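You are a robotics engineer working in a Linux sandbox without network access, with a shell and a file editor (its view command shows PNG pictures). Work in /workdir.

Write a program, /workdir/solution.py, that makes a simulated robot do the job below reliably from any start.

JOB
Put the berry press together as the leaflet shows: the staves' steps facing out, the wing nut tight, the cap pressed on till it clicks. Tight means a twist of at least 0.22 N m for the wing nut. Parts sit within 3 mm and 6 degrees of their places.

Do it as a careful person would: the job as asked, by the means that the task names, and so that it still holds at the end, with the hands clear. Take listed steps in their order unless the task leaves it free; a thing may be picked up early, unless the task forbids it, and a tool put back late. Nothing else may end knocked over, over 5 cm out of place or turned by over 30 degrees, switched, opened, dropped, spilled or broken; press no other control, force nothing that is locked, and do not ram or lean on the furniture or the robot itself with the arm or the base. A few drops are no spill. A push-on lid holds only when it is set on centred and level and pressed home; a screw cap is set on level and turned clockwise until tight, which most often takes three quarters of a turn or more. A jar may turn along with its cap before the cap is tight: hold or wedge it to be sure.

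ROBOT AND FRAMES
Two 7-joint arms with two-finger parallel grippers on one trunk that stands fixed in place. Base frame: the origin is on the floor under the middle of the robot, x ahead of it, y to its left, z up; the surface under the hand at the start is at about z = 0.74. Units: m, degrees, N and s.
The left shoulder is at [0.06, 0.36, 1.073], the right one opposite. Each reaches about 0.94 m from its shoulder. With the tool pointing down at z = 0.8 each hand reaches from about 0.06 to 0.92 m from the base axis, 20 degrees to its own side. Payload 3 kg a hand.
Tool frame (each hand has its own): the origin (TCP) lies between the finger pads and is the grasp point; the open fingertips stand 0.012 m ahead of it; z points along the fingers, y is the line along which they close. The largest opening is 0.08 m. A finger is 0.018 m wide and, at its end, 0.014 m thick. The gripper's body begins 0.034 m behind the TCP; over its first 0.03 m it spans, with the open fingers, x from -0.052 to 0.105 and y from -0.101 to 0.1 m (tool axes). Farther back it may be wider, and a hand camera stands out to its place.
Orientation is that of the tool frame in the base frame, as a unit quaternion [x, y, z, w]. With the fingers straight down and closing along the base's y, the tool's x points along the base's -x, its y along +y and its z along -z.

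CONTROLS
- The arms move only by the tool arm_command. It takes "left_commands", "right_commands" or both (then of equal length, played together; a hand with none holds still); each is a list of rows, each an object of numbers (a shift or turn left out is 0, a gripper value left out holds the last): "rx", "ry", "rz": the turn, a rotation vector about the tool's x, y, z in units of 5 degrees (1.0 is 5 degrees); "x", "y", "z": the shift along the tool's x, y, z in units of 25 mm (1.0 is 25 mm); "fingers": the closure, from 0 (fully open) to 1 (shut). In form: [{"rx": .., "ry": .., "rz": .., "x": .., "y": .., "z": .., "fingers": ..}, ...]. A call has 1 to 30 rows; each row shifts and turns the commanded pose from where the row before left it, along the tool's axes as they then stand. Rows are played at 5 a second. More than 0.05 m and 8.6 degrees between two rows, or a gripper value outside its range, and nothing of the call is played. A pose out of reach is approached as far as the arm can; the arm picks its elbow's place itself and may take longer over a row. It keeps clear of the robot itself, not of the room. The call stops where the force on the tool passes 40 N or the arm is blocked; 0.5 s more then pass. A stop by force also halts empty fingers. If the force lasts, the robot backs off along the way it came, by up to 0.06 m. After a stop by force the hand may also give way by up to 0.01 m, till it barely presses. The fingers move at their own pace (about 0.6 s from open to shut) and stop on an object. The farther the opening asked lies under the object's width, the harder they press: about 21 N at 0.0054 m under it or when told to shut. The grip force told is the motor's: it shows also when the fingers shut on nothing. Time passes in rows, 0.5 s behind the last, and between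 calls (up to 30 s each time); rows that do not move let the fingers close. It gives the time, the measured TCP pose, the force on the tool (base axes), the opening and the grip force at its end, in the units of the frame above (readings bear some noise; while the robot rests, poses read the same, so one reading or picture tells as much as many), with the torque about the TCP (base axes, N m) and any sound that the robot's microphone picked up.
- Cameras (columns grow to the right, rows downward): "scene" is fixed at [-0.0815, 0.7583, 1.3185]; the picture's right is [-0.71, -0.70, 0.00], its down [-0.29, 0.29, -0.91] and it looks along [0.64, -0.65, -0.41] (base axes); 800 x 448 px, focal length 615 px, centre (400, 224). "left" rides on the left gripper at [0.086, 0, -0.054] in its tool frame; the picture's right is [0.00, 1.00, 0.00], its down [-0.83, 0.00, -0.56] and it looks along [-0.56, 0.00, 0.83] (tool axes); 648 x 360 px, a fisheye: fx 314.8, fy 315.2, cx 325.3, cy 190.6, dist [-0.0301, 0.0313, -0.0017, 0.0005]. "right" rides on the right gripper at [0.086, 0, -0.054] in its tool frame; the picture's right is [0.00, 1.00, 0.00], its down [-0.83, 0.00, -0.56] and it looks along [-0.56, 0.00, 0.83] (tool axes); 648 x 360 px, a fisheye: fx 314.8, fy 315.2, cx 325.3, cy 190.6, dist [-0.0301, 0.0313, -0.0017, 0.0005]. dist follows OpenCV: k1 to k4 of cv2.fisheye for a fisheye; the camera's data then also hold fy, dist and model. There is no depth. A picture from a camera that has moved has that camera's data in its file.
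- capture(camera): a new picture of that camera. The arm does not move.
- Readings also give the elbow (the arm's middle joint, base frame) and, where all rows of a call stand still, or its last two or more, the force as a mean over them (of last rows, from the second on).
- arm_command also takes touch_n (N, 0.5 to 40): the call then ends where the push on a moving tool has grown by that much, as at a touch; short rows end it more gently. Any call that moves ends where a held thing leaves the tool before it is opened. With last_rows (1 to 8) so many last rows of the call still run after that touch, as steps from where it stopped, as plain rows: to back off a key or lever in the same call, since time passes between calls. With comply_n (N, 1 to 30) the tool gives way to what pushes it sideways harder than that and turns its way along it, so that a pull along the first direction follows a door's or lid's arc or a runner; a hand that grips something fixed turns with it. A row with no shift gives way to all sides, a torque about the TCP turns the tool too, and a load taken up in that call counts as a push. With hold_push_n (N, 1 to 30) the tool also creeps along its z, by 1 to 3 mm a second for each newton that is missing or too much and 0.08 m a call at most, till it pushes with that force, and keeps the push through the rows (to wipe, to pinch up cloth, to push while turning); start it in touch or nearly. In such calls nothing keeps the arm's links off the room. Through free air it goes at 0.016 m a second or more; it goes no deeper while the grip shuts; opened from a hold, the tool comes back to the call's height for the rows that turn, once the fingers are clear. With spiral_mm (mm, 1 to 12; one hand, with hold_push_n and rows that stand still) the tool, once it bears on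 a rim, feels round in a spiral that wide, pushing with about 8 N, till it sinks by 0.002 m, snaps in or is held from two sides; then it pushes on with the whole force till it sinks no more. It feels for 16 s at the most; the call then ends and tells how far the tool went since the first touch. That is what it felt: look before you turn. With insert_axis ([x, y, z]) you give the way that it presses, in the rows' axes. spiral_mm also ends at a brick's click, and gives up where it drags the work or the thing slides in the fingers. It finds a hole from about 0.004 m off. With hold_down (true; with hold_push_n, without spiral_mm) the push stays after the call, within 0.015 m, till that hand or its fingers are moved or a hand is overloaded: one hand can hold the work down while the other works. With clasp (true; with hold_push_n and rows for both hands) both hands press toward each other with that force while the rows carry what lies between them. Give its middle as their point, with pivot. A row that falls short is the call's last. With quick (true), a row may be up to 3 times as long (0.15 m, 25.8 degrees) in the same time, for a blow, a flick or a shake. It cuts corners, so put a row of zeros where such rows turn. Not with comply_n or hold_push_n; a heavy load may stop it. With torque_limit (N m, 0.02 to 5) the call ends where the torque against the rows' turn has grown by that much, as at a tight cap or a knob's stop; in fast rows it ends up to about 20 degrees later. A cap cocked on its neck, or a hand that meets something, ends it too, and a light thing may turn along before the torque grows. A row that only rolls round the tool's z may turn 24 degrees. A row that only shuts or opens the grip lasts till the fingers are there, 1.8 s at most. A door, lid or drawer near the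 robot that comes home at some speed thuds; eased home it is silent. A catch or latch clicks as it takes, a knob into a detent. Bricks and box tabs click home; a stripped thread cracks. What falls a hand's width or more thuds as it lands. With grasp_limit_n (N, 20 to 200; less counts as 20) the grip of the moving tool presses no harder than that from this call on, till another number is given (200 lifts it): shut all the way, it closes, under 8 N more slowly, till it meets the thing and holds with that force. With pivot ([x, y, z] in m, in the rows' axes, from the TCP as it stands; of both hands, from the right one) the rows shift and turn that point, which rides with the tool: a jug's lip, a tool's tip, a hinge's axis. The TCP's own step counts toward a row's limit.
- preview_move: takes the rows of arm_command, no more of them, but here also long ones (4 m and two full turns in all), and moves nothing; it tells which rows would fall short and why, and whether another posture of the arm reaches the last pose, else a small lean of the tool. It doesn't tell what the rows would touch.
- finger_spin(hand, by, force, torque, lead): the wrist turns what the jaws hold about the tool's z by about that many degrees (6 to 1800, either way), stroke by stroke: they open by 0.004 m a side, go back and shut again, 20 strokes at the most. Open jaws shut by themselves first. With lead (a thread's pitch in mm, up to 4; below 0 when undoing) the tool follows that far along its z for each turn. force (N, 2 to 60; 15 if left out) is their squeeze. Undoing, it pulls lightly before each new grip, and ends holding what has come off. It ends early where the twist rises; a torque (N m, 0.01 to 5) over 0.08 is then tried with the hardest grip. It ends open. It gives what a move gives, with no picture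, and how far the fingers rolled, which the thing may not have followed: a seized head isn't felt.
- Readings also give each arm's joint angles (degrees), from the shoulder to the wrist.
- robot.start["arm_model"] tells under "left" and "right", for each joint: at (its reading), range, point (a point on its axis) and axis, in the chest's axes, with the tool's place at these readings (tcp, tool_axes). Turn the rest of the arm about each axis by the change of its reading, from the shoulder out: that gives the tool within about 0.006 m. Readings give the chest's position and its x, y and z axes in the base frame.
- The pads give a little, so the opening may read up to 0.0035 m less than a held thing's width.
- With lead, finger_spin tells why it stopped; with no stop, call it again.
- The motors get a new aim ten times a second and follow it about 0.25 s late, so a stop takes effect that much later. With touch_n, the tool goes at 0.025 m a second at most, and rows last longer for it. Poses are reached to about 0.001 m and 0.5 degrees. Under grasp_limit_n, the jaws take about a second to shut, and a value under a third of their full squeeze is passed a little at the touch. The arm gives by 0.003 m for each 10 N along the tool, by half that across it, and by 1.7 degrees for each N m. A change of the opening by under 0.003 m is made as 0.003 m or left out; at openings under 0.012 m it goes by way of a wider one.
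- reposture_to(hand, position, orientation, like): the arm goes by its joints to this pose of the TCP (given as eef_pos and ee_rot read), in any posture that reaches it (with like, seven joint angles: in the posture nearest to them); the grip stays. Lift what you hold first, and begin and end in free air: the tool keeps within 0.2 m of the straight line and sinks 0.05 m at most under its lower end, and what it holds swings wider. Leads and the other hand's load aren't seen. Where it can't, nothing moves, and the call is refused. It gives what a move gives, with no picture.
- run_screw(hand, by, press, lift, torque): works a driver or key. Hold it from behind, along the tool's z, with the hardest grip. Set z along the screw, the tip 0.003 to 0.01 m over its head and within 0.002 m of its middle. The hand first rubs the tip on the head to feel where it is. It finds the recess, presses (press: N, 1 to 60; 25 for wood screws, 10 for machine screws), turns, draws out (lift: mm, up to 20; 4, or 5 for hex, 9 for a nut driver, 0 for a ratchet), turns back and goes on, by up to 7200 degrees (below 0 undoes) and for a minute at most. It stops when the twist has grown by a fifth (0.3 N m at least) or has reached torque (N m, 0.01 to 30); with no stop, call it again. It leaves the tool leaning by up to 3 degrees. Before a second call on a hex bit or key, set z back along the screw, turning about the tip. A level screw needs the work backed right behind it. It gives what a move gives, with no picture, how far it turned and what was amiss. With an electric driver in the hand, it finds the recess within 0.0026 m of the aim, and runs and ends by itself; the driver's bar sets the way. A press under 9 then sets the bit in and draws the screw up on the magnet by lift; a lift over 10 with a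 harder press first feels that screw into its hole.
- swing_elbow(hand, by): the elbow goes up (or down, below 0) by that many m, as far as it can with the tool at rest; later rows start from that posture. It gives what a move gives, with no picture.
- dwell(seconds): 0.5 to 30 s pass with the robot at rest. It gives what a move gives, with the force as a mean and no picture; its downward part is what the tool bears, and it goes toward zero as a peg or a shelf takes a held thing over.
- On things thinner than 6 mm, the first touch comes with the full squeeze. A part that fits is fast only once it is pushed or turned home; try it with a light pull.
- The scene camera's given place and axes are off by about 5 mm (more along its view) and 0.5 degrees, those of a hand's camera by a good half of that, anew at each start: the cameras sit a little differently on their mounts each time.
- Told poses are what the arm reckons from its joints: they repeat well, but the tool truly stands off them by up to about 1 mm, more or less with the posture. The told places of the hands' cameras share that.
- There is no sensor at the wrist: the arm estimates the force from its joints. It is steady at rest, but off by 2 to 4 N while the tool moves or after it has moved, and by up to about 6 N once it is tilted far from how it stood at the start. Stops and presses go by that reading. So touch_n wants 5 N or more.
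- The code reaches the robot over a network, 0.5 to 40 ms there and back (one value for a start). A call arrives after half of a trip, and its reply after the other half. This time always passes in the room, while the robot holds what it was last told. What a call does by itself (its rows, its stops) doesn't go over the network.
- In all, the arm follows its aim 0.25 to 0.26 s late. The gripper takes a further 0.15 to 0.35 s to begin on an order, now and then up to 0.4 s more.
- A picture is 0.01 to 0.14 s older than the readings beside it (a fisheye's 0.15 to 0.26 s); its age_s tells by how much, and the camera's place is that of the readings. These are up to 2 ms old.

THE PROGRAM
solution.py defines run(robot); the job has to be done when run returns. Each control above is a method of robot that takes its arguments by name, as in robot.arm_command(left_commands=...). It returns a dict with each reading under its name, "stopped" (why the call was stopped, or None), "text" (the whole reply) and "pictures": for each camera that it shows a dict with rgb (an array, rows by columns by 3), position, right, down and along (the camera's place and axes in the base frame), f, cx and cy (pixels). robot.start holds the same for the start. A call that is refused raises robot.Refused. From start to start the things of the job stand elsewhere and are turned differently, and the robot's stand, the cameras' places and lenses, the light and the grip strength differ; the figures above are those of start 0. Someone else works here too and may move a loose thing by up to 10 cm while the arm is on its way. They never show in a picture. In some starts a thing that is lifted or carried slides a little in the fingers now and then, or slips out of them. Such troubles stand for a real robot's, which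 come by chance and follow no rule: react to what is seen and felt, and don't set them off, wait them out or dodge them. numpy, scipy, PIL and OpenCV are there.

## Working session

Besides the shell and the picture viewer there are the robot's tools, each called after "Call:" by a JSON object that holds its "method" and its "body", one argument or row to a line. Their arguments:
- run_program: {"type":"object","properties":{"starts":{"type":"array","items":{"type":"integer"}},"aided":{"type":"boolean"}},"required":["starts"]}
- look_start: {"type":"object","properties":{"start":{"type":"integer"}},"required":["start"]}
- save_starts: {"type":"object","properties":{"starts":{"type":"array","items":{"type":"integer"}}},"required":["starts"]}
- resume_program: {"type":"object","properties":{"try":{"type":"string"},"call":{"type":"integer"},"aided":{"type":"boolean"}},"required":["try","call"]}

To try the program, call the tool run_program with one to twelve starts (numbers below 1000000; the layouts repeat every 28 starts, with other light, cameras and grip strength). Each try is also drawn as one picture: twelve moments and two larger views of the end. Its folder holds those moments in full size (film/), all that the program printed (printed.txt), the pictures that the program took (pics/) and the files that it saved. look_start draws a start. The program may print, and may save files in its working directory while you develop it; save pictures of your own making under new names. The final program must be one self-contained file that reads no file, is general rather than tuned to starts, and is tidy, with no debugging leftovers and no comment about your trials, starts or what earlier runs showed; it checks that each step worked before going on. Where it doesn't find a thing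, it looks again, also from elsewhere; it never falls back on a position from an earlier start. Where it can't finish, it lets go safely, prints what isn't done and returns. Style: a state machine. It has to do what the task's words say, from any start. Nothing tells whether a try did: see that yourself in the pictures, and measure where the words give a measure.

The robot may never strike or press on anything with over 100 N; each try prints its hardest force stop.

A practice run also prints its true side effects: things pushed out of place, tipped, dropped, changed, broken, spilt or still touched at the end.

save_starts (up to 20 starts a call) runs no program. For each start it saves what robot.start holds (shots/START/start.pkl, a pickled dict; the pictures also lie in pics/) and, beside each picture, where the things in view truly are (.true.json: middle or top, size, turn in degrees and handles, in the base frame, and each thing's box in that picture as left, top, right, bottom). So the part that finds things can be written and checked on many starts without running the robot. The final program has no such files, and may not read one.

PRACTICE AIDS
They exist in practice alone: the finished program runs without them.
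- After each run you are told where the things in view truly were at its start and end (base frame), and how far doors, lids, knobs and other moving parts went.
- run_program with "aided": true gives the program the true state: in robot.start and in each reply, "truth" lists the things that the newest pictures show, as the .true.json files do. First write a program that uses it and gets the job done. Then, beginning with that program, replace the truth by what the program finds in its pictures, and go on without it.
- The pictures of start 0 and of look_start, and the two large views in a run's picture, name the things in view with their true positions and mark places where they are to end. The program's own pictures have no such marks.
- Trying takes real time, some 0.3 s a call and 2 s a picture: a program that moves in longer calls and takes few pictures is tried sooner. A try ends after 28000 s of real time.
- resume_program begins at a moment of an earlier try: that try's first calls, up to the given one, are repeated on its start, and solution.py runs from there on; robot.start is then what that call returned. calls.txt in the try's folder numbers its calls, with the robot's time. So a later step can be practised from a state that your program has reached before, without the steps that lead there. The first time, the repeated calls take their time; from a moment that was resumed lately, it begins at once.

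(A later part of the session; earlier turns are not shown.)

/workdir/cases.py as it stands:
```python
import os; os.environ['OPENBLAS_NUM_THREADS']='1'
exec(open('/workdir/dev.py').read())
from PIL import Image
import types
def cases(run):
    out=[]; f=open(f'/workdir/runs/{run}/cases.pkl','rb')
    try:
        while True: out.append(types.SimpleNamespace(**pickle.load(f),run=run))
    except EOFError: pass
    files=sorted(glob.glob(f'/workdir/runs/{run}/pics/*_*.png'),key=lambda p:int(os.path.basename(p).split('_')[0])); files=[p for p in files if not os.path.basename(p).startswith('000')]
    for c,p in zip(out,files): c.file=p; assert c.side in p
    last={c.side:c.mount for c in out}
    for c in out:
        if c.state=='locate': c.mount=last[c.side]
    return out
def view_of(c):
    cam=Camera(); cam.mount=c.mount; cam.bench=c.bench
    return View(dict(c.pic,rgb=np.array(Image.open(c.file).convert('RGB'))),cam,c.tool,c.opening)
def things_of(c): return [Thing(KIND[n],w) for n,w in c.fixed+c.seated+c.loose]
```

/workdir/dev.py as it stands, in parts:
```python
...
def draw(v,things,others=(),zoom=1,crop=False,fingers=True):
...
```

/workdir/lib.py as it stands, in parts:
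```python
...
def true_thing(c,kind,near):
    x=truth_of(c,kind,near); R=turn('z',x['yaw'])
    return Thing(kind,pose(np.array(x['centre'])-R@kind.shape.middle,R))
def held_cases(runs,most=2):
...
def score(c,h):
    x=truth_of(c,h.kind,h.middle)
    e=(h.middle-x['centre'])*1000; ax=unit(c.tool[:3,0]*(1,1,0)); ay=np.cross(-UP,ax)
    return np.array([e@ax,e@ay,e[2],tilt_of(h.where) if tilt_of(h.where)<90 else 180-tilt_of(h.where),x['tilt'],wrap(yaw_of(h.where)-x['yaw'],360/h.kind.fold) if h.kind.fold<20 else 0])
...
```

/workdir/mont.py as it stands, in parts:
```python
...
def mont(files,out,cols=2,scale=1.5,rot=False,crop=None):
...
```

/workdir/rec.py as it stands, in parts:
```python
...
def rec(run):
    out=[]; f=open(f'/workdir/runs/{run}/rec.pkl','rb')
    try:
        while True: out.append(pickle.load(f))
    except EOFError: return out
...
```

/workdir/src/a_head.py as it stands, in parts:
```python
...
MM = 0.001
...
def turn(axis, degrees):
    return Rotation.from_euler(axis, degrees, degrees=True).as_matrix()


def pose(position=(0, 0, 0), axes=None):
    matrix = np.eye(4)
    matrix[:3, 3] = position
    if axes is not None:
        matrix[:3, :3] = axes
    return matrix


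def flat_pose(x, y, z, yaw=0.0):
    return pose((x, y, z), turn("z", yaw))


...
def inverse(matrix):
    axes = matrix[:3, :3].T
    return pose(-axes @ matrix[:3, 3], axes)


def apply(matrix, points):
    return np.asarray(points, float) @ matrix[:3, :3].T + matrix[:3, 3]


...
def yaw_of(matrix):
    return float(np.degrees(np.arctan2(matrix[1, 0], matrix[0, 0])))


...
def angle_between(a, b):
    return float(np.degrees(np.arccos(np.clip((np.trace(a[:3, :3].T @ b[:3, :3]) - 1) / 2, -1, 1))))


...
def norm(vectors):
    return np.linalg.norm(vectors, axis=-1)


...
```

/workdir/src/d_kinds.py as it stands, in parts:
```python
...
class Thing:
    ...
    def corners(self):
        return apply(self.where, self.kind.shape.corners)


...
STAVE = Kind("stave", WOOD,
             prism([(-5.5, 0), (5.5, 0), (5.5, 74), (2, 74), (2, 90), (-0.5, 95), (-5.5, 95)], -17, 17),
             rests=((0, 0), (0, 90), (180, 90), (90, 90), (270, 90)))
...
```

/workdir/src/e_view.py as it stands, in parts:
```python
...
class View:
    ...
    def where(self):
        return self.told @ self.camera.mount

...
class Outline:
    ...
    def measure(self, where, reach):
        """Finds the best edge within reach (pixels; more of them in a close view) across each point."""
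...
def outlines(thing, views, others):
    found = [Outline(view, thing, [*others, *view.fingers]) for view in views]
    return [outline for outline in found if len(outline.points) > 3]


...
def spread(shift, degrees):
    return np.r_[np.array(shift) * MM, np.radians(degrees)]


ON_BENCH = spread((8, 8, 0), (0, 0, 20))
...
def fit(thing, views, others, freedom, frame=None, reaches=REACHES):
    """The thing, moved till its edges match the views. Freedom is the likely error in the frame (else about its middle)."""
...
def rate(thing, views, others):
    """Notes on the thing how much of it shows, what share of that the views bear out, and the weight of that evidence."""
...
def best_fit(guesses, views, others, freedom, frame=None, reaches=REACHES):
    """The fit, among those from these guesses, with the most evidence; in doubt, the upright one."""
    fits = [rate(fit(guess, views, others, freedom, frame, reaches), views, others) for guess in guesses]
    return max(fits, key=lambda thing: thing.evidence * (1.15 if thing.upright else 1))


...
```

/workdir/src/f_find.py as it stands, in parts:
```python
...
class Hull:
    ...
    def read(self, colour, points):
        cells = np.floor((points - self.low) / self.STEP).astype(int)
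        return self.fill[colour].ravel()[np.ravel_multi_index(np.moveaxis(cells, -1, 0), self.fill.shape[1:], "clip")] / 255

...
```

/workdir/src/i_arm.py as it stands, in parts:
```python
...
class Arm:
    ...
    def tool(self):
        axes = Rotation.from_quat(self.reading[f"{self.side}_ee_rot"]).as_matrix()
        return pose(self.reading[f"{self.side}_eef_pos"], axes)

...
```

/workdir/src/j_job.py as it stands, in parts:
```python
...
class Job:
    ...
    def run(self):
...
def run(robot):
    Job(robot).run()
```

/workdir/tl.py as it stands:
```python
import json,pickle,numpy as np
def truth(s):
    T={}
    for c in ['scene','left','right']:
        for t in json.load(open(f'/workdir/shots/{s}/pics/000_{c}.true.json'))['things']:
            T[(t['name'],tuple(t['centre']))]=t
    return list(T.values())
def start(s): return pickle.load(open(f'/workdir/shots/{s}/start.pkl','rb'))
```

View /workdir/pics/a.png

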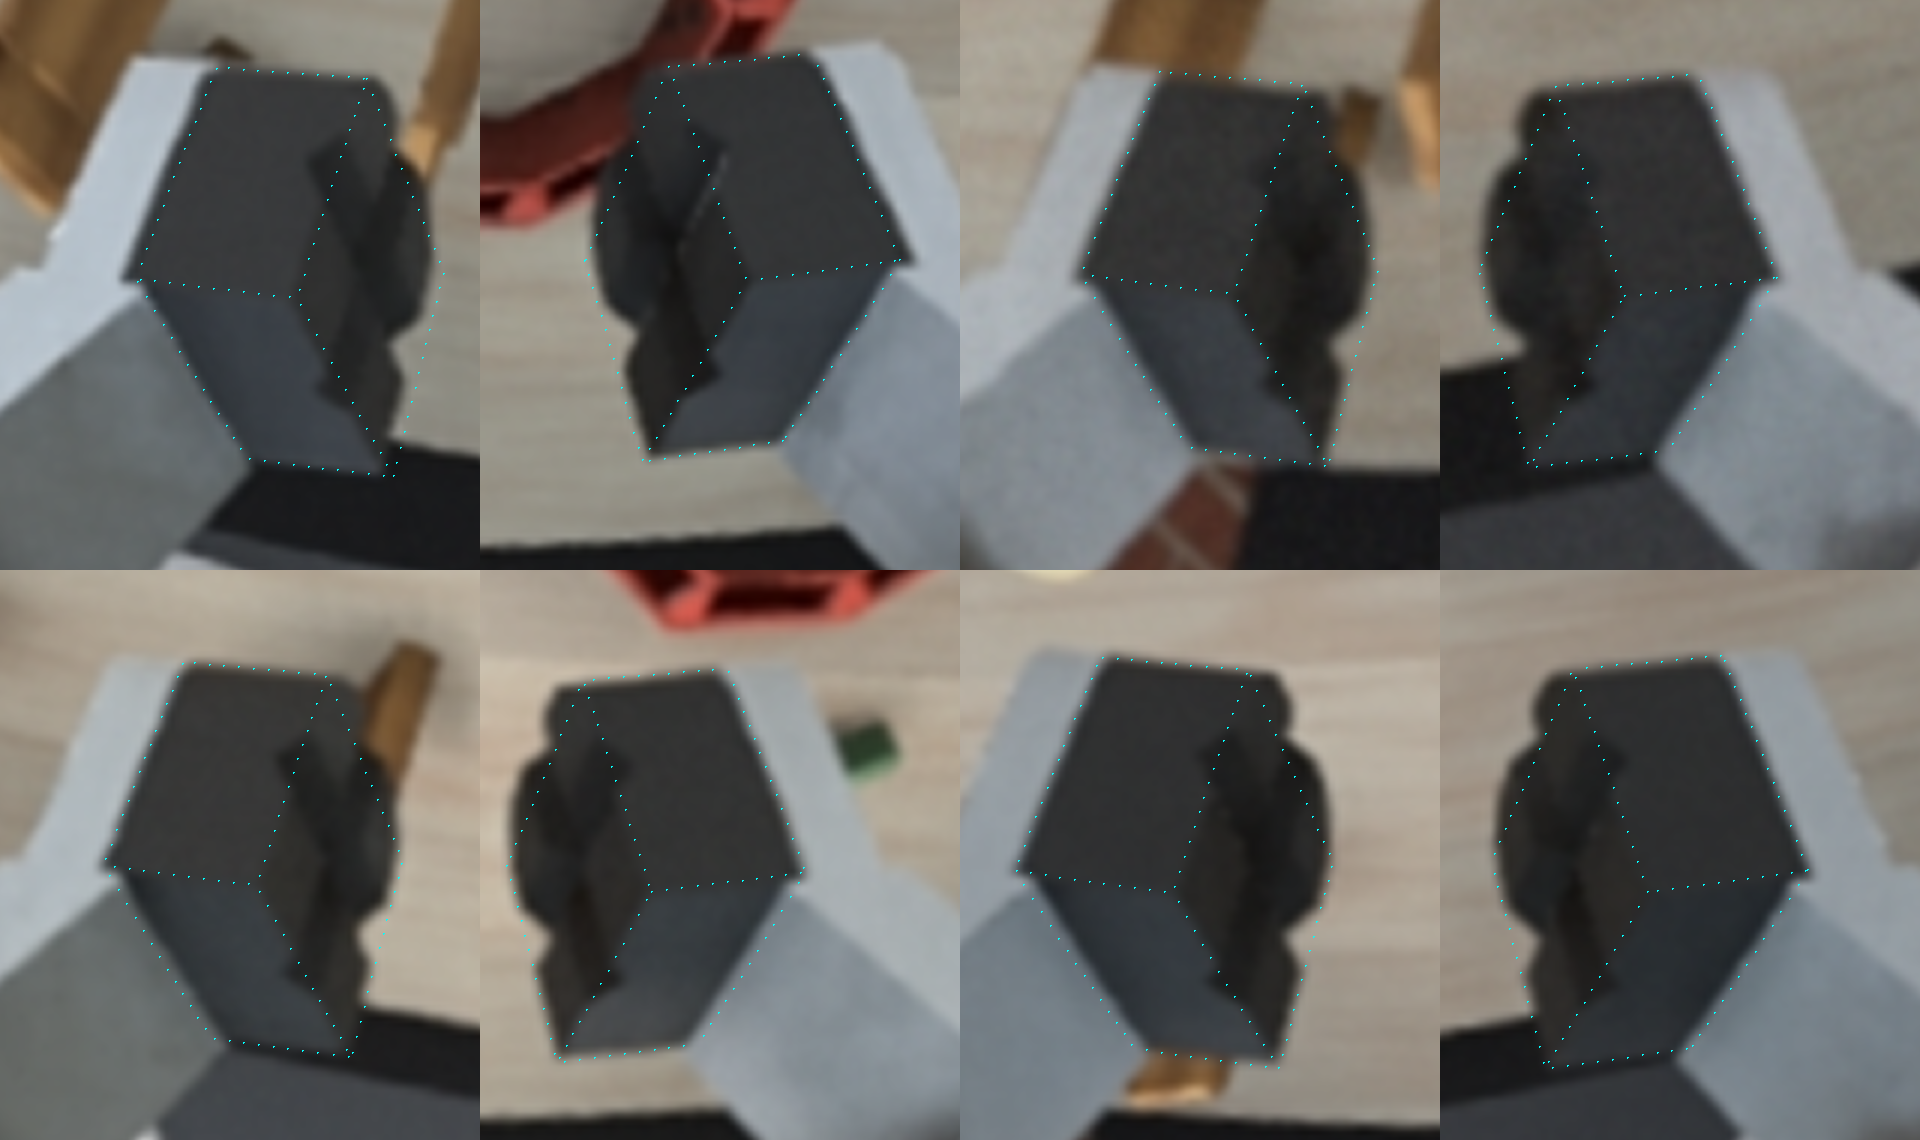

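```bash
cd /workdir; cat > w4.py <<'E'
exec(open('lib.py').read())
B={c.n:c for c in cases('023_start32')}; ims=[]
for n in(318,240):
    c=B[n]; v=view_of(c); thing=Thing(STAVE,c.trip['where']); others=[t for t in things_of(c) if norm(t.middle-thing.middle)>.003]
    print('before',score(c,thing))
    for yaw in(0,-15,15):
        s=rate(fit(Thing(STAVE,pose(thing.middle, turn("z", yaw)) @ pose(-thing.middle)@thing.where),[v],others,ON_BENCH),[v],others); print(yaw,score(c,s),round(s.agreement,2),round(s.evidence))
    t=true_thing(c,STAVE,thing.middle); s=rate(fit(t,[v],others,ON_BENCH),[v],others); print('true',score(c,s),round(s.agreement,2),round(s.evidence))
    ims+= [draw(v,[thing],others,zoom=3)[200:1000,600:1400]]
c=B[322]; v=view_of(c); t=Thing(STAVE,c.tool@inverse(c.trip['hold'])); ims+= [draw(v,[t],[],zoom=3)[200:1000,600:1400]]
mont(ims,'pics/a.png',3,.8)
E
python w4.py
```

```text
before [-1.8  0.5  0.5  0.   0.  -0.1]
0 [-1.9  0.8  0.5  0.   0.   0.6] 0.78 276
-15 [-2.   0.8  0.5  0.   0.   0.5] 0.78 275
15 [-1.9  0.8  0.5  0.   0.   0.8] 0.78 275
true [-2.7  0.8  0.   0.   0.   0.8] 0.65 201
before [ -8.7   8.1   0.5   0.    0.  -38.6]
0 [ -4.1   8.2   0.5   0.    0.  -36.5] 0.25 -31
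-15 [ -3.8   8.3   0.5   0.    0.  -39.4] 0.24 -36
15 [ -4.8   7.5   0.5   0.    0.  -32.8] 0.23 -40
true [-2.5  0.9  0.   0.   0.  -0.4] 0.62 231
```

View /workdir/pics/a.png

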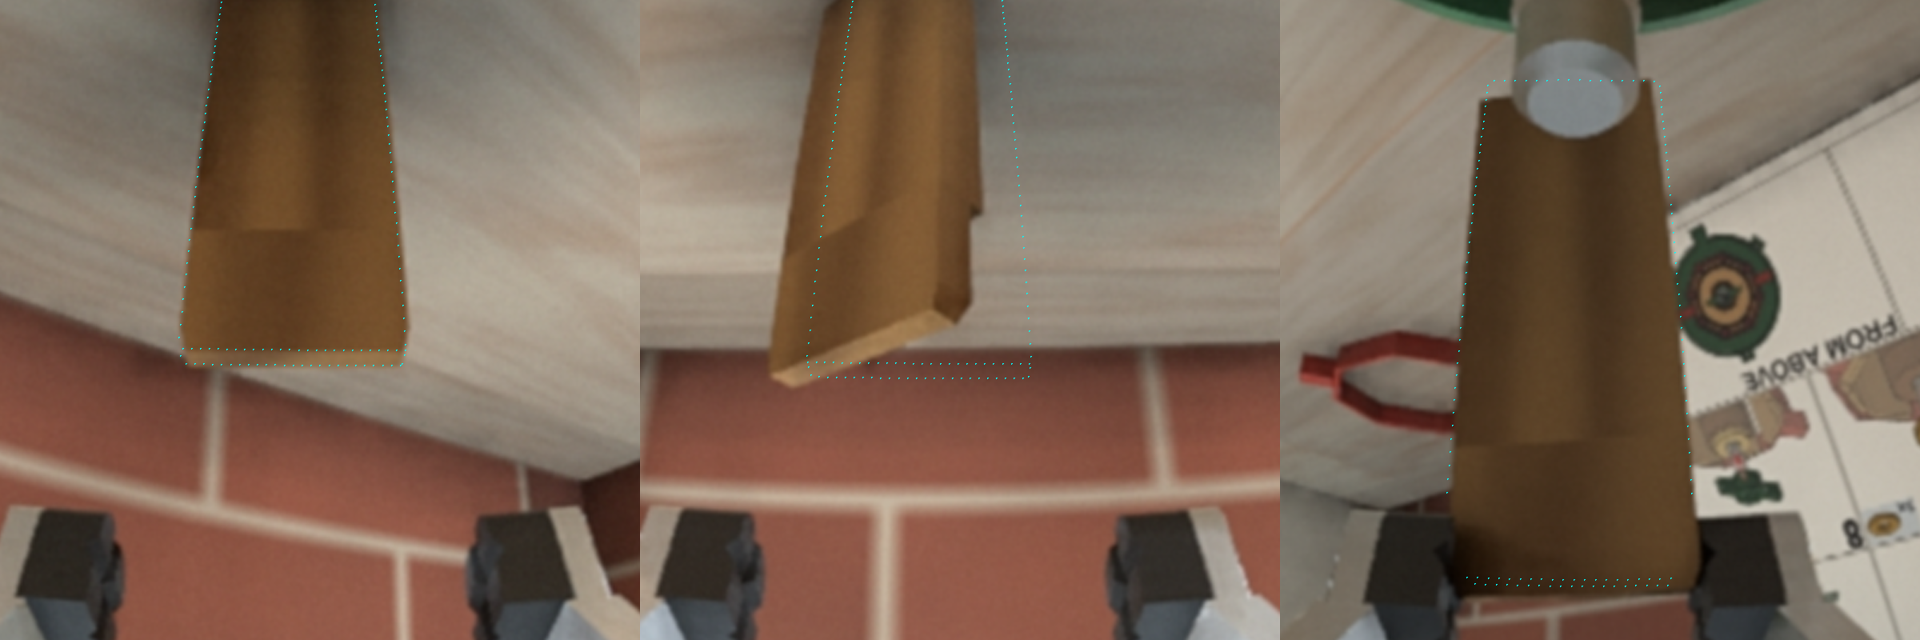

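```bash
cd /workdir; python rec.py 023_start30 749 764 nut | cut -c1-210; python rec.py 023_start30 636 643 nut | cut -c1-210; grep -n "turn_nut\|straddle\|    # " runs/023_start32/log.txt | tail -22 | cut -c1-190; python - <<'E'
from rec import rec
R=rec('023_start30'); print(R[757][2]['text']); print(R[762][2]['text'])
E
```

```text
749 r 1526.1 8 {}  [ 360.1 -419.6 1120.4] yaw-0 lean0.1 op 0.0795 F [-0.1, 0.8, 0.1] Tz 0.12 [ 11 -49 -17 151 -13  76   2]  
750 r 1527.4 0 {} reposture_to [ 360.2 -419.7 1120.2] yaw-0 lean0.1 op 0.0795 F [-0.5, 0.4, 0.9] Tz -0.05 [ -9 -46  -1 152  -1  74 -10]  
751 l 1532.8 24 {}  [730.1  99.8 947.9] yaw-155 lean0.1 op 0.0798 F [-0.1, 0.3, 1.6] Tz 0.12 [  14   37    8   82   -6   60 -130]  
752 l 1535.7 6 {'touch_n': 8}  [730.1  99.9 908.3] yaw-155 lean0.2 op 0.0798 F [0.8, 1.0, 1.9] Tz 0.07 [  14   40    8   84   -6   56 -130]  
753 capture [([0.73, 0.1, 0.902], 116.0, 0)]
754 l 1541.5 25 {}  [728.8  99.4 905.4] yaw26 lean0.1 op 0.0798 F [0.3, 1.3, 0.7] Tz 0.22 [ 38  42 -22  84  17  56  38]  
755 l 1543.2 1 {} 1.0 [728.8  99.  905.4] yaw26 lean0.1 op 0.068 F [-3.6, 3.2, 3.1] Tz 0.23 [ 38  42 -22  84  17  56  38]  
756 l 1549.7 30 {'torque_limit': 0.45}  [729.4 100.9 904.7] yaw-75 lean0.1 op 0.068 F [1.9, 3.3, 1.8] Tz 0.1 [ 24  40  -4  84   3  55 -55]  
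757 l 1555.2 23 {'torque_limit': 0.45}  [730.8 100.2 904.6] yaw-153 lean0.1 op 0.068 F [1.3, 1.8, 2.3] Tz -0.08 [  14   40    8   83   -6   55 -128] stopped in row 23 (left hand): the torque grew by the amount 
758 l 1556.5 1 {} 0.0 [730.8 100.2 904.5] yaw-153 lean0.1 op 0.08 F [0.4, 0.7, 2.0] Tz 0.13 [  14   40    8   83   -6   55 -128]  
759 capture [([0.73, 0.1, 0.901], -63.0, 0)]
760 l 1562.3 25 {}  [729.   99.4 904.6] yaw28 lean0.2 op 0.08 F [0.8, 0.6, 2.0] Tz 0.12 [ 38  42 -21  84  17  56  39]  
761 l 1563.9 1 {} 1.0 [729.2  99.3 904.4] yaw28 lean0.3 op 0.068 F [2.3, 1.2, 1.7] Tz -0.13 [ 38  42 -21  84  17  56  39]  
762 l 1564.9 30 {'torque_limit': 0.45}  [729.2  99.3 904.3] yaw26 lean0.3 op 0.068 F [-0.8, 0.8, 4.5] Tz 0.27 [ 37  42 -21  84  17  56  38] stopped in row 3 (left hand): the torque grew by the amount asked; the
763 l 1566.0 1 {} 0.0 [729.2  99.3 904.2] yaw27 lean0.3 op 0.08 F [0.8, 1.3, 1.1] Tz 0.09 [ 37  42 -21  84  17  56  38]  
764 l 1567.5 5 {}  [729.1  99.5 949.7] yaw26 lean0.3 op 0.08 F [-0.2, 1.4, 0.6] Tz 0.1 [ 38  38 -22  82  15  61  39]  
636 capture [([0.73, 0.1, 0.906], -65.0, 0)]
637 l 1296.8 25 {}  [726.3  97.4 909.5] yaw25 lean0.2 op 0.08 F [-0.1, 0.8, 1.5] Tz 0.03 [ 38  41 -21  84  16  57  37]  
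638 l 1298.5 1 {} 1.0 [726.6  98.3 909.5] yaw25 lean0.3 op 0.068 F [-3.3, 2.7, 2.3] Tz 0.04 [ 38  41 -21  84  16  57  37]  
639 l 1305.4 24 {'torque_limit': 0.45}  [733.1 101.4 908.4] yaw-155 lean0.5 op 0.068 F [18.8, 2.0, 1.5] Tz 0.11 [  13   40    9   83   -7   55 -129]  
640 l 1306.9 1 {} 0.0 [733.2 101.4 908.5] yaw-155 lean0.5 op 0.08 F [0.4, 0.7, 1.2] Tz 0.08 [  13   40    9   83   -7   55 -129]  
641 capture [([0.73, 0.1, 0.906], 115.0, 0)]
642 l 1310.7 15 {}  [725.2  96.  909.4] yaw-53 lean0.8 op 0.08 F [-0.2, 1.3, 1.6] Tz 0.19 [ 26  40  -6  84   5  57 -34]  
643 l 1315.4 20 {}  [778.  109.2 990.5] yaw-170 lean0.2 op 0.08 F [0.3, -0.1, 1.0] Tz 0.13 [  12   45   11   62   -9   72 -146]  
55:    # 335 ommanded pose now lies on the row's line, as far along as the tool got  [716.9 -37.8 896.1] F [0.1, -1.4, 1.2] T [0.25, 0.2, 0.27] op 0.0337
59:    # 340 ommanded pose now lies on the row's line, as far along as the tool got  [718.9 -36.3 895.3] F [1.0, -1.0, 2.2] T [0.1, 0.26, 0.14] op 0.0337
63:    # 346  thud [714.3 -33.8 895.2] F [0.5, -1.8, 0.2] T [0.28, 0.16, 0.28] op 0.0516
207:    # 974   [679.4   0.3 913.7] F [-6.2, -1.5, 5.7] T [0.17, -0.16, -0.04] op 0.0683
208:  turn_nut #975 t2225.4 e[ 0.5  0.3 -0.7] dy-3 tilt0/0 true[680.   0. 912.] stalls0
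209:    # 979   [679.4   0.2 909.2] F [-12.8, -3.4, 5.6] T [0.66, -0.1, -0.23] op 0.068
210:  turn_nut #980 t2239.6 e[ 0.5  0.3 -0.7] dy-3 tilt0/0 true[680.   0. 911.] stalls0
211:    # 984 e held thing left the tool; the commanded pose is now the measured one  [681.4   0.1 910.3] F [-0.2, -3.4, 0.2] T [0.34, 0.35, -0.27] op 0.0311
212:turn_nut #984 t2251.5 FAILED Mishap the part slipped out of the fingers
214:    # 985 s are from after the stop); the commanded pose is now the measured one  [679.8   0.2 914.6] F [1.5, 2.0, -3.5] T [-0.02, 0.01, -0.18] op 0.0309
217:    # 986 s are from after the stop); the commanded pose is now the measured one  [679.6   0.1 924.2] F [-1.0, -1.0, 8.0] T [0.21, -0.03, -0.05] op 0.0308
220:    # 987 e held thing left the tool; the commanded pose is now the measured one  [679.6  -0.7 949.4] F [-2.5, -2.2, 0.6] T [0.15, -0.03, 0.21] op 0.0
230:turn_nut #1072 t2427.1 FAILED Mishap the fingers didn't close on the wing tips
239:    # 1154   [679.2   0.4 913.4] F [-2.9, -1.9, 2.7] T [0.34, -0.14, -0.31] op 0.0678
240:  turn_nut #1155 t2596.5 e[0.5 0.3 1.2] dy14 tilt0/0 true[680.   0. 910.] stalls0
241:    # 1159   [679.8   0.1 914.1] F [4.3, 0.6, 4.1] T [0.06, 0.01, -0.07] op 0.0671
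242:  turn_nut #1160 t2611.0 e[0.5 0.3 3. ] dy12 tilt0/0 true[680.   0. 909.] stalls0
243:    # 1164   [679.9   0.1 912. ] F [12.3, 1.8, 2.2] T [0.28, 0.1, 0.02] op 0.0678
244:  turn_nut #1165 t2623.9 e[0.5 0.3 3.1] dy-6 tilt0/0 true[680.   0. 908.] stalls0
245:    # 1169   [680.2  -0.  910.1] F [9.3, 1.5, 0.9] T [0.29, -0.16, -0.23] op 0.0683
246:  turn_nut #1170 t2644.2 e[0.5 0.3 3.6] dy4 tilt0/0 true[680.   0. 907.] stalls0
247:turn_nut #1174 t2653.1 FAILED Mishap the fingers didn't close on the wing tips
clock: 1555.2
left_eef_pos: [0.7308, 0.1002, 0.9046]
left_ee_rot: [0.973, 0.233, 0.001, 0.0]
left_wrist_force: [1.3, 1.8, 2.3]
left_torque: [-1.08, -0.72, -0.08]
left_opening: 0.068
left_grasp_force: 40.5
left_joint angles: [14.6, 40.8, 8.5, 83.8, -6.8, 55.9, -128.2]
left_elbow: [0.3171, 0.281, 1.2592]
right_eef_pos: [0.3601, -0.4199, 1.1202]
right_ee_rot: [0.001, 1.0, 0.0, -0.001]
right_wrist_force: [-0.5, 0.2, -0.7]
right_torque: [0.17, -0.06, -0.08]
right_opening: 0.0795
right_grasp_force: 0.0
right_joint angles: [-9.3, -46.8, -1.6, 152.2, -1.3, 74.7, -10.0]
right_elbow: [-0.1118, -0.334, 1.3489]
left joints allow a turn about the tool's z of: [90.0, -270.0]
chest position: [0.0, -0.0001, 1.073]
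chest axes: [[1.0, 0.0, 0.0], [0.0, 1.0, 0.0], [0.0, 0.0, 1.0]]
stopped in row 23 (left hand): the torque grew by the amount asked; the commanded pose is now the measured one
clock: 1564.9
left_eef_pos: [0.7292, 0.0993, 0.9043]
left_ee_rot: [-0.229, 0.973, -0.001, 0.002]
left_wrist_force: [-0.8, 0.8, 4.5]
left_torque: [0.78, 0.83, 0.27]
left_opening: 0.068
left_grasp_force: 40.1
left_joint angles: [37.9, 42.2, -21.4, 84.2, 17.0, 56.5, 38.6]
left_elbow: [0.2909, 0.218, 1.2551]
right_eef_pos: [0.3601, -0.4198, 1.1202]
right_ee_rot: [0.001, 1.0, 0.0, -0.001]
right_wrist_force: [-0.4, 0.7, 1.1]
right_torque: [0.07, -0.16, 0.06]
right_opening: 0.0795
right_grasp_force: 0.1
right_joint angles: [-9.3, -46.8, -1.6, 152.2, -1.3, 74.7, -10.0]
right_elbow: [-0.1118, -0.334, 1.3489]
left joints allow a turn about the tool's z of: [270.0, -90.0]
chest position: [0.0, 0.0, 1.073]
chest axes: [[1.0, 0.0, 0.0], [0.0, 1.0, -0.0001], [0.0, 0.0001, 1.0]]
stopped in row 3 (left hand): the torque grew by the amount asked; the commanded pose is now the measured one
```

```bash
cd /workdir; cat > t13.py <<'E'
exec(open('lib.py').read())
def in_hand2(load,view,others,F):
    frame = flat_pose(*view.tool[:3, 3], yaw_of(view.tool)); local=inverse(frame)@view.tool@load.where
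    def fitted(xs,zs,swings,skews=(0,)):
        G=[Thing(load.kind, frame@pose((x*MM,0,-z*MM),turn('y',sw)@turn('z',sk))@local) for x,z,sw,sk in itertools.product(xs,zs,swings,skews)]
        return best_fit(G,[view],others,F,frame)
    held=fitted([0],[0],[0]); tag=0
    w=fitted([0],(-4,0,4,8),(-6,0,6),(-8,0,8) if load.kind is STAVE else (0,))
    if w.evidence>1.25*held.evidence+20: held=w; tag=1
    if held.agreement<.5:
        w=fitted((-6,0,6),(-7,0,7,14),(-30,-15,0,15,30))
        if w.evidence>1.4*held.evidence+20: held=w; tag=2
    return held,tag
def foot(t): 
    z=t.kind.shape.corners[:,2]; return apply(t.where,(0,0,0 if t.where[2,2]>0 else z.max()))
C=held_cases(['023_start30','023_start32'],1)
C=[c for k,c in enumerate(C) if c.kind is not STAVE or k%2==int(sys.argv[1])][int(sys.argv[1])::1 if 0 else 1]
F=spread(*eval(sys.argv[2]))
for c in C[::2] if sys.argv[1]=='0' else C[::2]:
    load=Thing(c.kind,inverse(c.hold)); frame=flat_pose(*c.tool[:3,3],yaw_of(c.tool)); t0=time.time()
    h0,tag=in_hand2(load,c.v,c.others,F); row=[f'{score(c,h0)[[0,1,2,3,5]]} a{h0.agreement:.2f} t{tag} {time.time()-t0:.1f}s']
    for x,z,sw in((0,3,0),(0,6,0),(0,3,5),(2.5,0,0),(0,2,-12)):
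        slid=frame@pose((x*MM,0,-z*MM),turn('y',sw))@inverse(frame)
        h,tag=in_hand2(Thing(c.kind,inverse(c.tool)@inverse(slid)@c.tool@load.where),c.v,c.others,F)
        d=(foot(h)-foot(h0))@frame[:3,:3]*1000; row.append(f'{d[0]:.1f},{d[2]:.1f},{angle_between(h.where,h0.where):.0f}°t{tag}')
    print(c.run[-2:],c.n,c.kind.name[:5],' | '.join(row),flush=True)
E
(python t13.py 0 "((.4,.8,1.5),(.2,.7,2))" > o1.txt &); python t13.py 1 "((.4,.8,1.5),(.2,.7,2))"; sleep 20; cat o1.txt
```

```text
30 66 stave [-0.5  0.7  0.6  0.3  0.7] a0.85 t0 0.6s | 0.2,0.3,0°t0 | 2.0,4.6,1°t0 | 0.1,0.3,0°t1 | -1.2,-2.4,1°t0 | 2.4,4.8,1°t2
30 117 stave [-0.4  0.4  1.1  0.6  0.4] a0.79 t0 0.6s | 0.1,0.2,0°t0 | 1.9,3.6,1°t0 | 1.8,3.6,1°t1 | 0.8,1.9,2°t1 | 3.5,0.4,2°t2
30 169 top h [-1.2  0.5 -0.9  0.3 -0.8] a0.66 t0 0.2s | -0.1,0.1,0°t1 | -0.1,-0.0,0°t1 | 1.4,-5.6,5°t0 | -2.6,-1.8,0°t1 | -0.7,8.7,6°t1
30 199 space [-0.3  0.5  1.7  0.2  0. ] a0.77 t0 0.2s | 0.0,0.0,0°t0 | 0.0,0.0,0°t1 | -0.1,0.1,0°t1 | -2.0,-0.7,0°t0 | -1.6,2.0,5°t1
30 226 washe [1.  1.1 0.4 0.5 0. ] a0.83 t0 0.2s | 0.1,0.0,0°t0 | -0.0,-0.0,0°t1 | 0.5,0.1,1°t0 | -2.4,-1.2,1°t0 | 0.3,0.1,1°t2
30 316 wing  [-0.1  0.1  0.3  1.  -0.2] a0.75 t0 0.2s | 0.2,0.4,0°t0 | -0.1,-0.2,0°t1 | -0.2,0.1,1°t1 | -2.2,-1.8,0°t0 | -1.1,0.5,4°t1
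30 850 cap [-0.5  1.1  1.6  0.7  0. ] a0.86 t0 0.2s | 0.2,0.2,0°t0 | -0.1,-0.1,0°t1 | 0.1,0.2,0°t1 | -2.2,-1.6,0°t0 | -0.7,0.2,4°t1
32 227 stave [2.3 0.9 2.4 5.1 7.9] a0.61 t1 0.6s | -8.2,-2.2,10°t0 | -6.9,-1.0,9°t0 | -1.6,-0.2,8°t0 | -1.6,-0.2,8°t1 | -6.5,-1.0,9°t2
32 812 stave [-0.1 -0.1  0.9  0.8 -0.2] a0.71 t0 0.7s | 0.2,0.2,0°t0 | 2.3,3.6,1°t0 | 8.2,0.9,5°t0 | -1.6,-2.3,1°t0 | 6.1,0.8,4°t2
32 863 stave [-0.1 -0.3  1.1  0.5  0.4] a0.60 t0 0.8s | 0.4,0.5,0°t0 | 2.5,4.2,1°t0 | 2.5,4.2,1°t1 | 1.4,2.7,2°t1 | 6.3,1.1,4°t2
32 905 press [0.4 0.6 0.8 0.1 0. ] a0.76 t0 0.3s | 0.1,0.2,0°t0 | 1.1,1.4,1°t0 | -0.0,0.1,0°t1 | 1.8,0.7,5°t1 | 1.3,1.2,2°t2
32 931 space [ 0.   0.5 -0.1  0.9  0. ] a0.66 t0 0.2s | -0.1,-0.1,0°t1 | -0.1,-0.1,0°t1 | -0.3,-0.2,0°t1 | -1.4,-0.3,3°t0 | -1.6,2.2,5°t1
32 959 wing  [-0.9  0.4 -0.   0.7  0.1] a0.70 t0 0.2s | 0.2,0.3,0°t0 | 0.1,0.2,0°t1 | -0.2,0.1,1°t1 | -2.2,-1.8,0°t0 | -1.2,0.4,5°t1
30 49 socke [-1.8 -1.1 -0.   0.2  0. ] a0.75 t0 0.3s | -0.0,0.1,0°t0 | -0.1,0.2,0°t0 | 0.3,0.1,1°t0 | -0.2,0.0,1°t0 | -1.6,0.7,6°t1
30 105 stave [-1.2  1.2  0.8  0.3 -0.4] a0.74 t0 0.6s | 2.1,3.7,1°t0 | 2.2,3.8,1°t0 | 2.0,3.8,1°t1 | 0.9,2.1,2°t1 | 4.3,0.6,3°t2
30 153 stave [-1.8  0.   0.2  0.4  0.9] a0.79 t0 0.6s | 0.1,0.1,0°t0 | 1.7,3.5,1°t0 | 0.1,0.2,0°t1 | -1.2,-1.8,1°t0 | -10.8,0.7,7°t1
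30 184 press [0.1 0.9 0.4 0.  0. ] a0.79 t0 0.3s | 0.1,0.1,0°t0 | 1.0,1.7,1°t0 | -0.0,0.2,0°t1 | -1.2,-1.5,1°t0 | 1.4,1.5,2°t2
30 211 space [-1.   0.9 -0.1  1.3  0. ] a0.69 t0 0.2s | 0.2,0.2,0°t0 | -0.2,-0.2,0°t1 | -0.2,-0.1,0°t1 | -2.3,-1.8,1°t0 | -1.5,-1.2,4°t1
30 240 wing  [ 0.3  1.1  0.4  0.2 -0.3] a0.75 t0 0.2s | 0.1,0.1,0°t0 | -0.1,-0.0,0°t1 | -0.0,-0.0,0°t1 | -2.3,-1.0,0°t0 | -1.3,1.6,6°t1
30 773 cap [-0.1  0.8 -0.3  0.8  0. ] a0.70 t0 0.2s | 0.1,0.1,0°t0 | -0.1,-0.0,0°t1 | 1.3,0.2,5°t0 | -2.3,-1.0,0°t0 | -0.8,0.3,4°t1
32 211 socke [-0.3  0.8  0.9  0.3  0. ] a0.79 t0 0.3s | -0.0,0.1,0°t0 | -0.0,0.2,0°t0 | 0.0,-0.0,0°t1 | -0.1,0.2,1°t0 | -0.6,2.5,3°t1
32 681 stave [ 5.6 -0.4  0.4  5.8 -3.3] a0.77 t1 0.6s | -9.2,1.3,6°t0 | -7.8,4.9,5°t1 | -2.5,6.2,1°t1 | -3.5,3.8,1°t1 | -29.0,6.1,17°t1
32 850 stave [-2.1  1.3 -0.2  0.5 -0.2] a0.74 t0 0.6s | 2.0,3.5,1°t0 | 2.0,3.6,1°t0 | 8.0,3.4,5°t0 | 5.5,-1.3,5°t1 | 0.5,-0.0,1°t2
32 890 top h [ 0.4 -1.   1.2  0.6 -0.8] a0.65 t0 0.2s | 0.1,1.0,0°t0 | 1.3,-7.6,6°t1 | 1.4,-6.0,5°t0 | -2.4,-1.5,1°t0 | -0.7,17.0,12°t0
32 919 space [0.7 1.3 0.5 1.3 0. ] a0.65 t0 0.3s | -0.1,-0.1,0°t1 | -0.1,-0.1,0°t1 | -0.1,-0.1,0°t1 | -1.4,-0.3,3°t0 | -1.4,2.1,4°t1
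32 946 washe [0.5 0.8 1.2 0.3 0. ] a0.74 t0 0.3s | 0.1,0.1,0°t0 | 0.3,0.2,0°t0 | 0.7,0.4,2°t0 | -2.4,-1.8,0°t0 | -1.6,-0.6,5°t1
```

```bash
cd /workdir; cat > w5.py <<'E'
exec(open('lib.py').read())
np.set_printoptions(precision=2)
C=held_cases(['023_start30','023_start32'],1)
for c in C:
    load=Thing(c.kind,c.tool@inverse(c.hold)); frame=flat_pose(*c.tool[:3,3],yaw_of(c.tool))
    h=fit(load,[c.v],c.others,spread((.4,.8,1.5),(.2,.7,2)),frame); o=outlines(h,[c.v],c.others)[0]; o.measure(h.where,2.5); mm=o.offsets/o.per_mm; ok=(o.weights>.5)&o.contour
    if c.kind is STAVE:
        z=o.points[:,2]*1000; side=abs(o.along[:,2])>.9
        print(c.n,c.side[0],'%.0f'%(c.trip['width']*1000),'side',np.array([np.mean([np.median(mm[ok&side&(z>a)&(z<b)&(o.outward@h.where[:3,:3].T@c.tool[:3,1]*s>0)]) for s in(1,-1)]) for a,b in((0,25),(25,50),(50,74),(74,95))]),'bottom %.2f top %.2f'%(np.median(mm[ok&(z<1)]),np.median(mm[ok&(z>89)&~side])))
    else: print(c.n,c.kind.name,'%.2f'%np.median(mm[ok]),end='; ')
E
python w5.py 2>/dev/null
```

```text
49 socket ring -0.03; 66 l 34 side [0.26 0.16 0.18  nan] bottom 0.05 top 0.07
78 l 34 side [ 0.22  0.2   0.04 -0.07] bottom 0.03 top -0.75
91 l 34 side [0.14 0.12 0.09  nan] bottom 0.04 top 0.08
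105 l 34 side [0.31 0.3  0.28 0.23] bottom 0.25 top 0.25
117 l 34 side [0.26 0.23 0.23 0.25] bottom 0.19 top 0.19
129 l 34 side [0.24 0.2  0.24 0.24] bottom 0.13 top 0.14
141 l 34 side [0.51 0.5  0.44 0.46] bottom 0.39 top 0.54
153 l 34 side [0.31 0.32 0.35 0.41] bottom 0.25 top 0.19
169 top hoop 0.11; 184 pressing plate 0.03; 199 spacer -0.22; 211 spacer -0.14; 226 washer -0.38; 240 wing nut -0.23; 316 wing nut -0.13; 773 cap -0.28; 850 cap -0.21; 211 socket ring -0.01; 227 l 34 side [0.64 0.54 0.49 0.41] bottom 0.42 top 1.48
322 l 34 side [-0.32 -0.25 -0.19 -0.09] bottom 1.10 top -0.64
589 r 11 side [0.1  0.09 0.01  nan] bottom 0.10 top nan
681 l 8 side [0.05 0.16 0.04 0.09] bottom 0.12 top 0.04
812 l 34 side [0.19 0.26 0.21  nan] bottom 0.22 top 0.71
824 l 34 side [0.37 0.37 0.45 0.48] bottom 0.28 top 0.21
837 l 34 side [0.62 0.57 0.45 0.28] bottom 0.41 top 1.42
850 l 34 side [0.33 0.39 0.43 0.67] bottom 0.33 top 0.28
863 l 34 side [0.37 0.43 0.18 0.08] bottom 0.32 top 0.78
875 l 34 side [0.4  0.38 0.29 0.18] bottom 0.29 top 0.48
890 top hoop 0.14; 905 pressing plate 0.12; 919 spacer -0.25; 931 spacer -0.10; 946 washer -0.37; 959 wing nut 0.12; 
```

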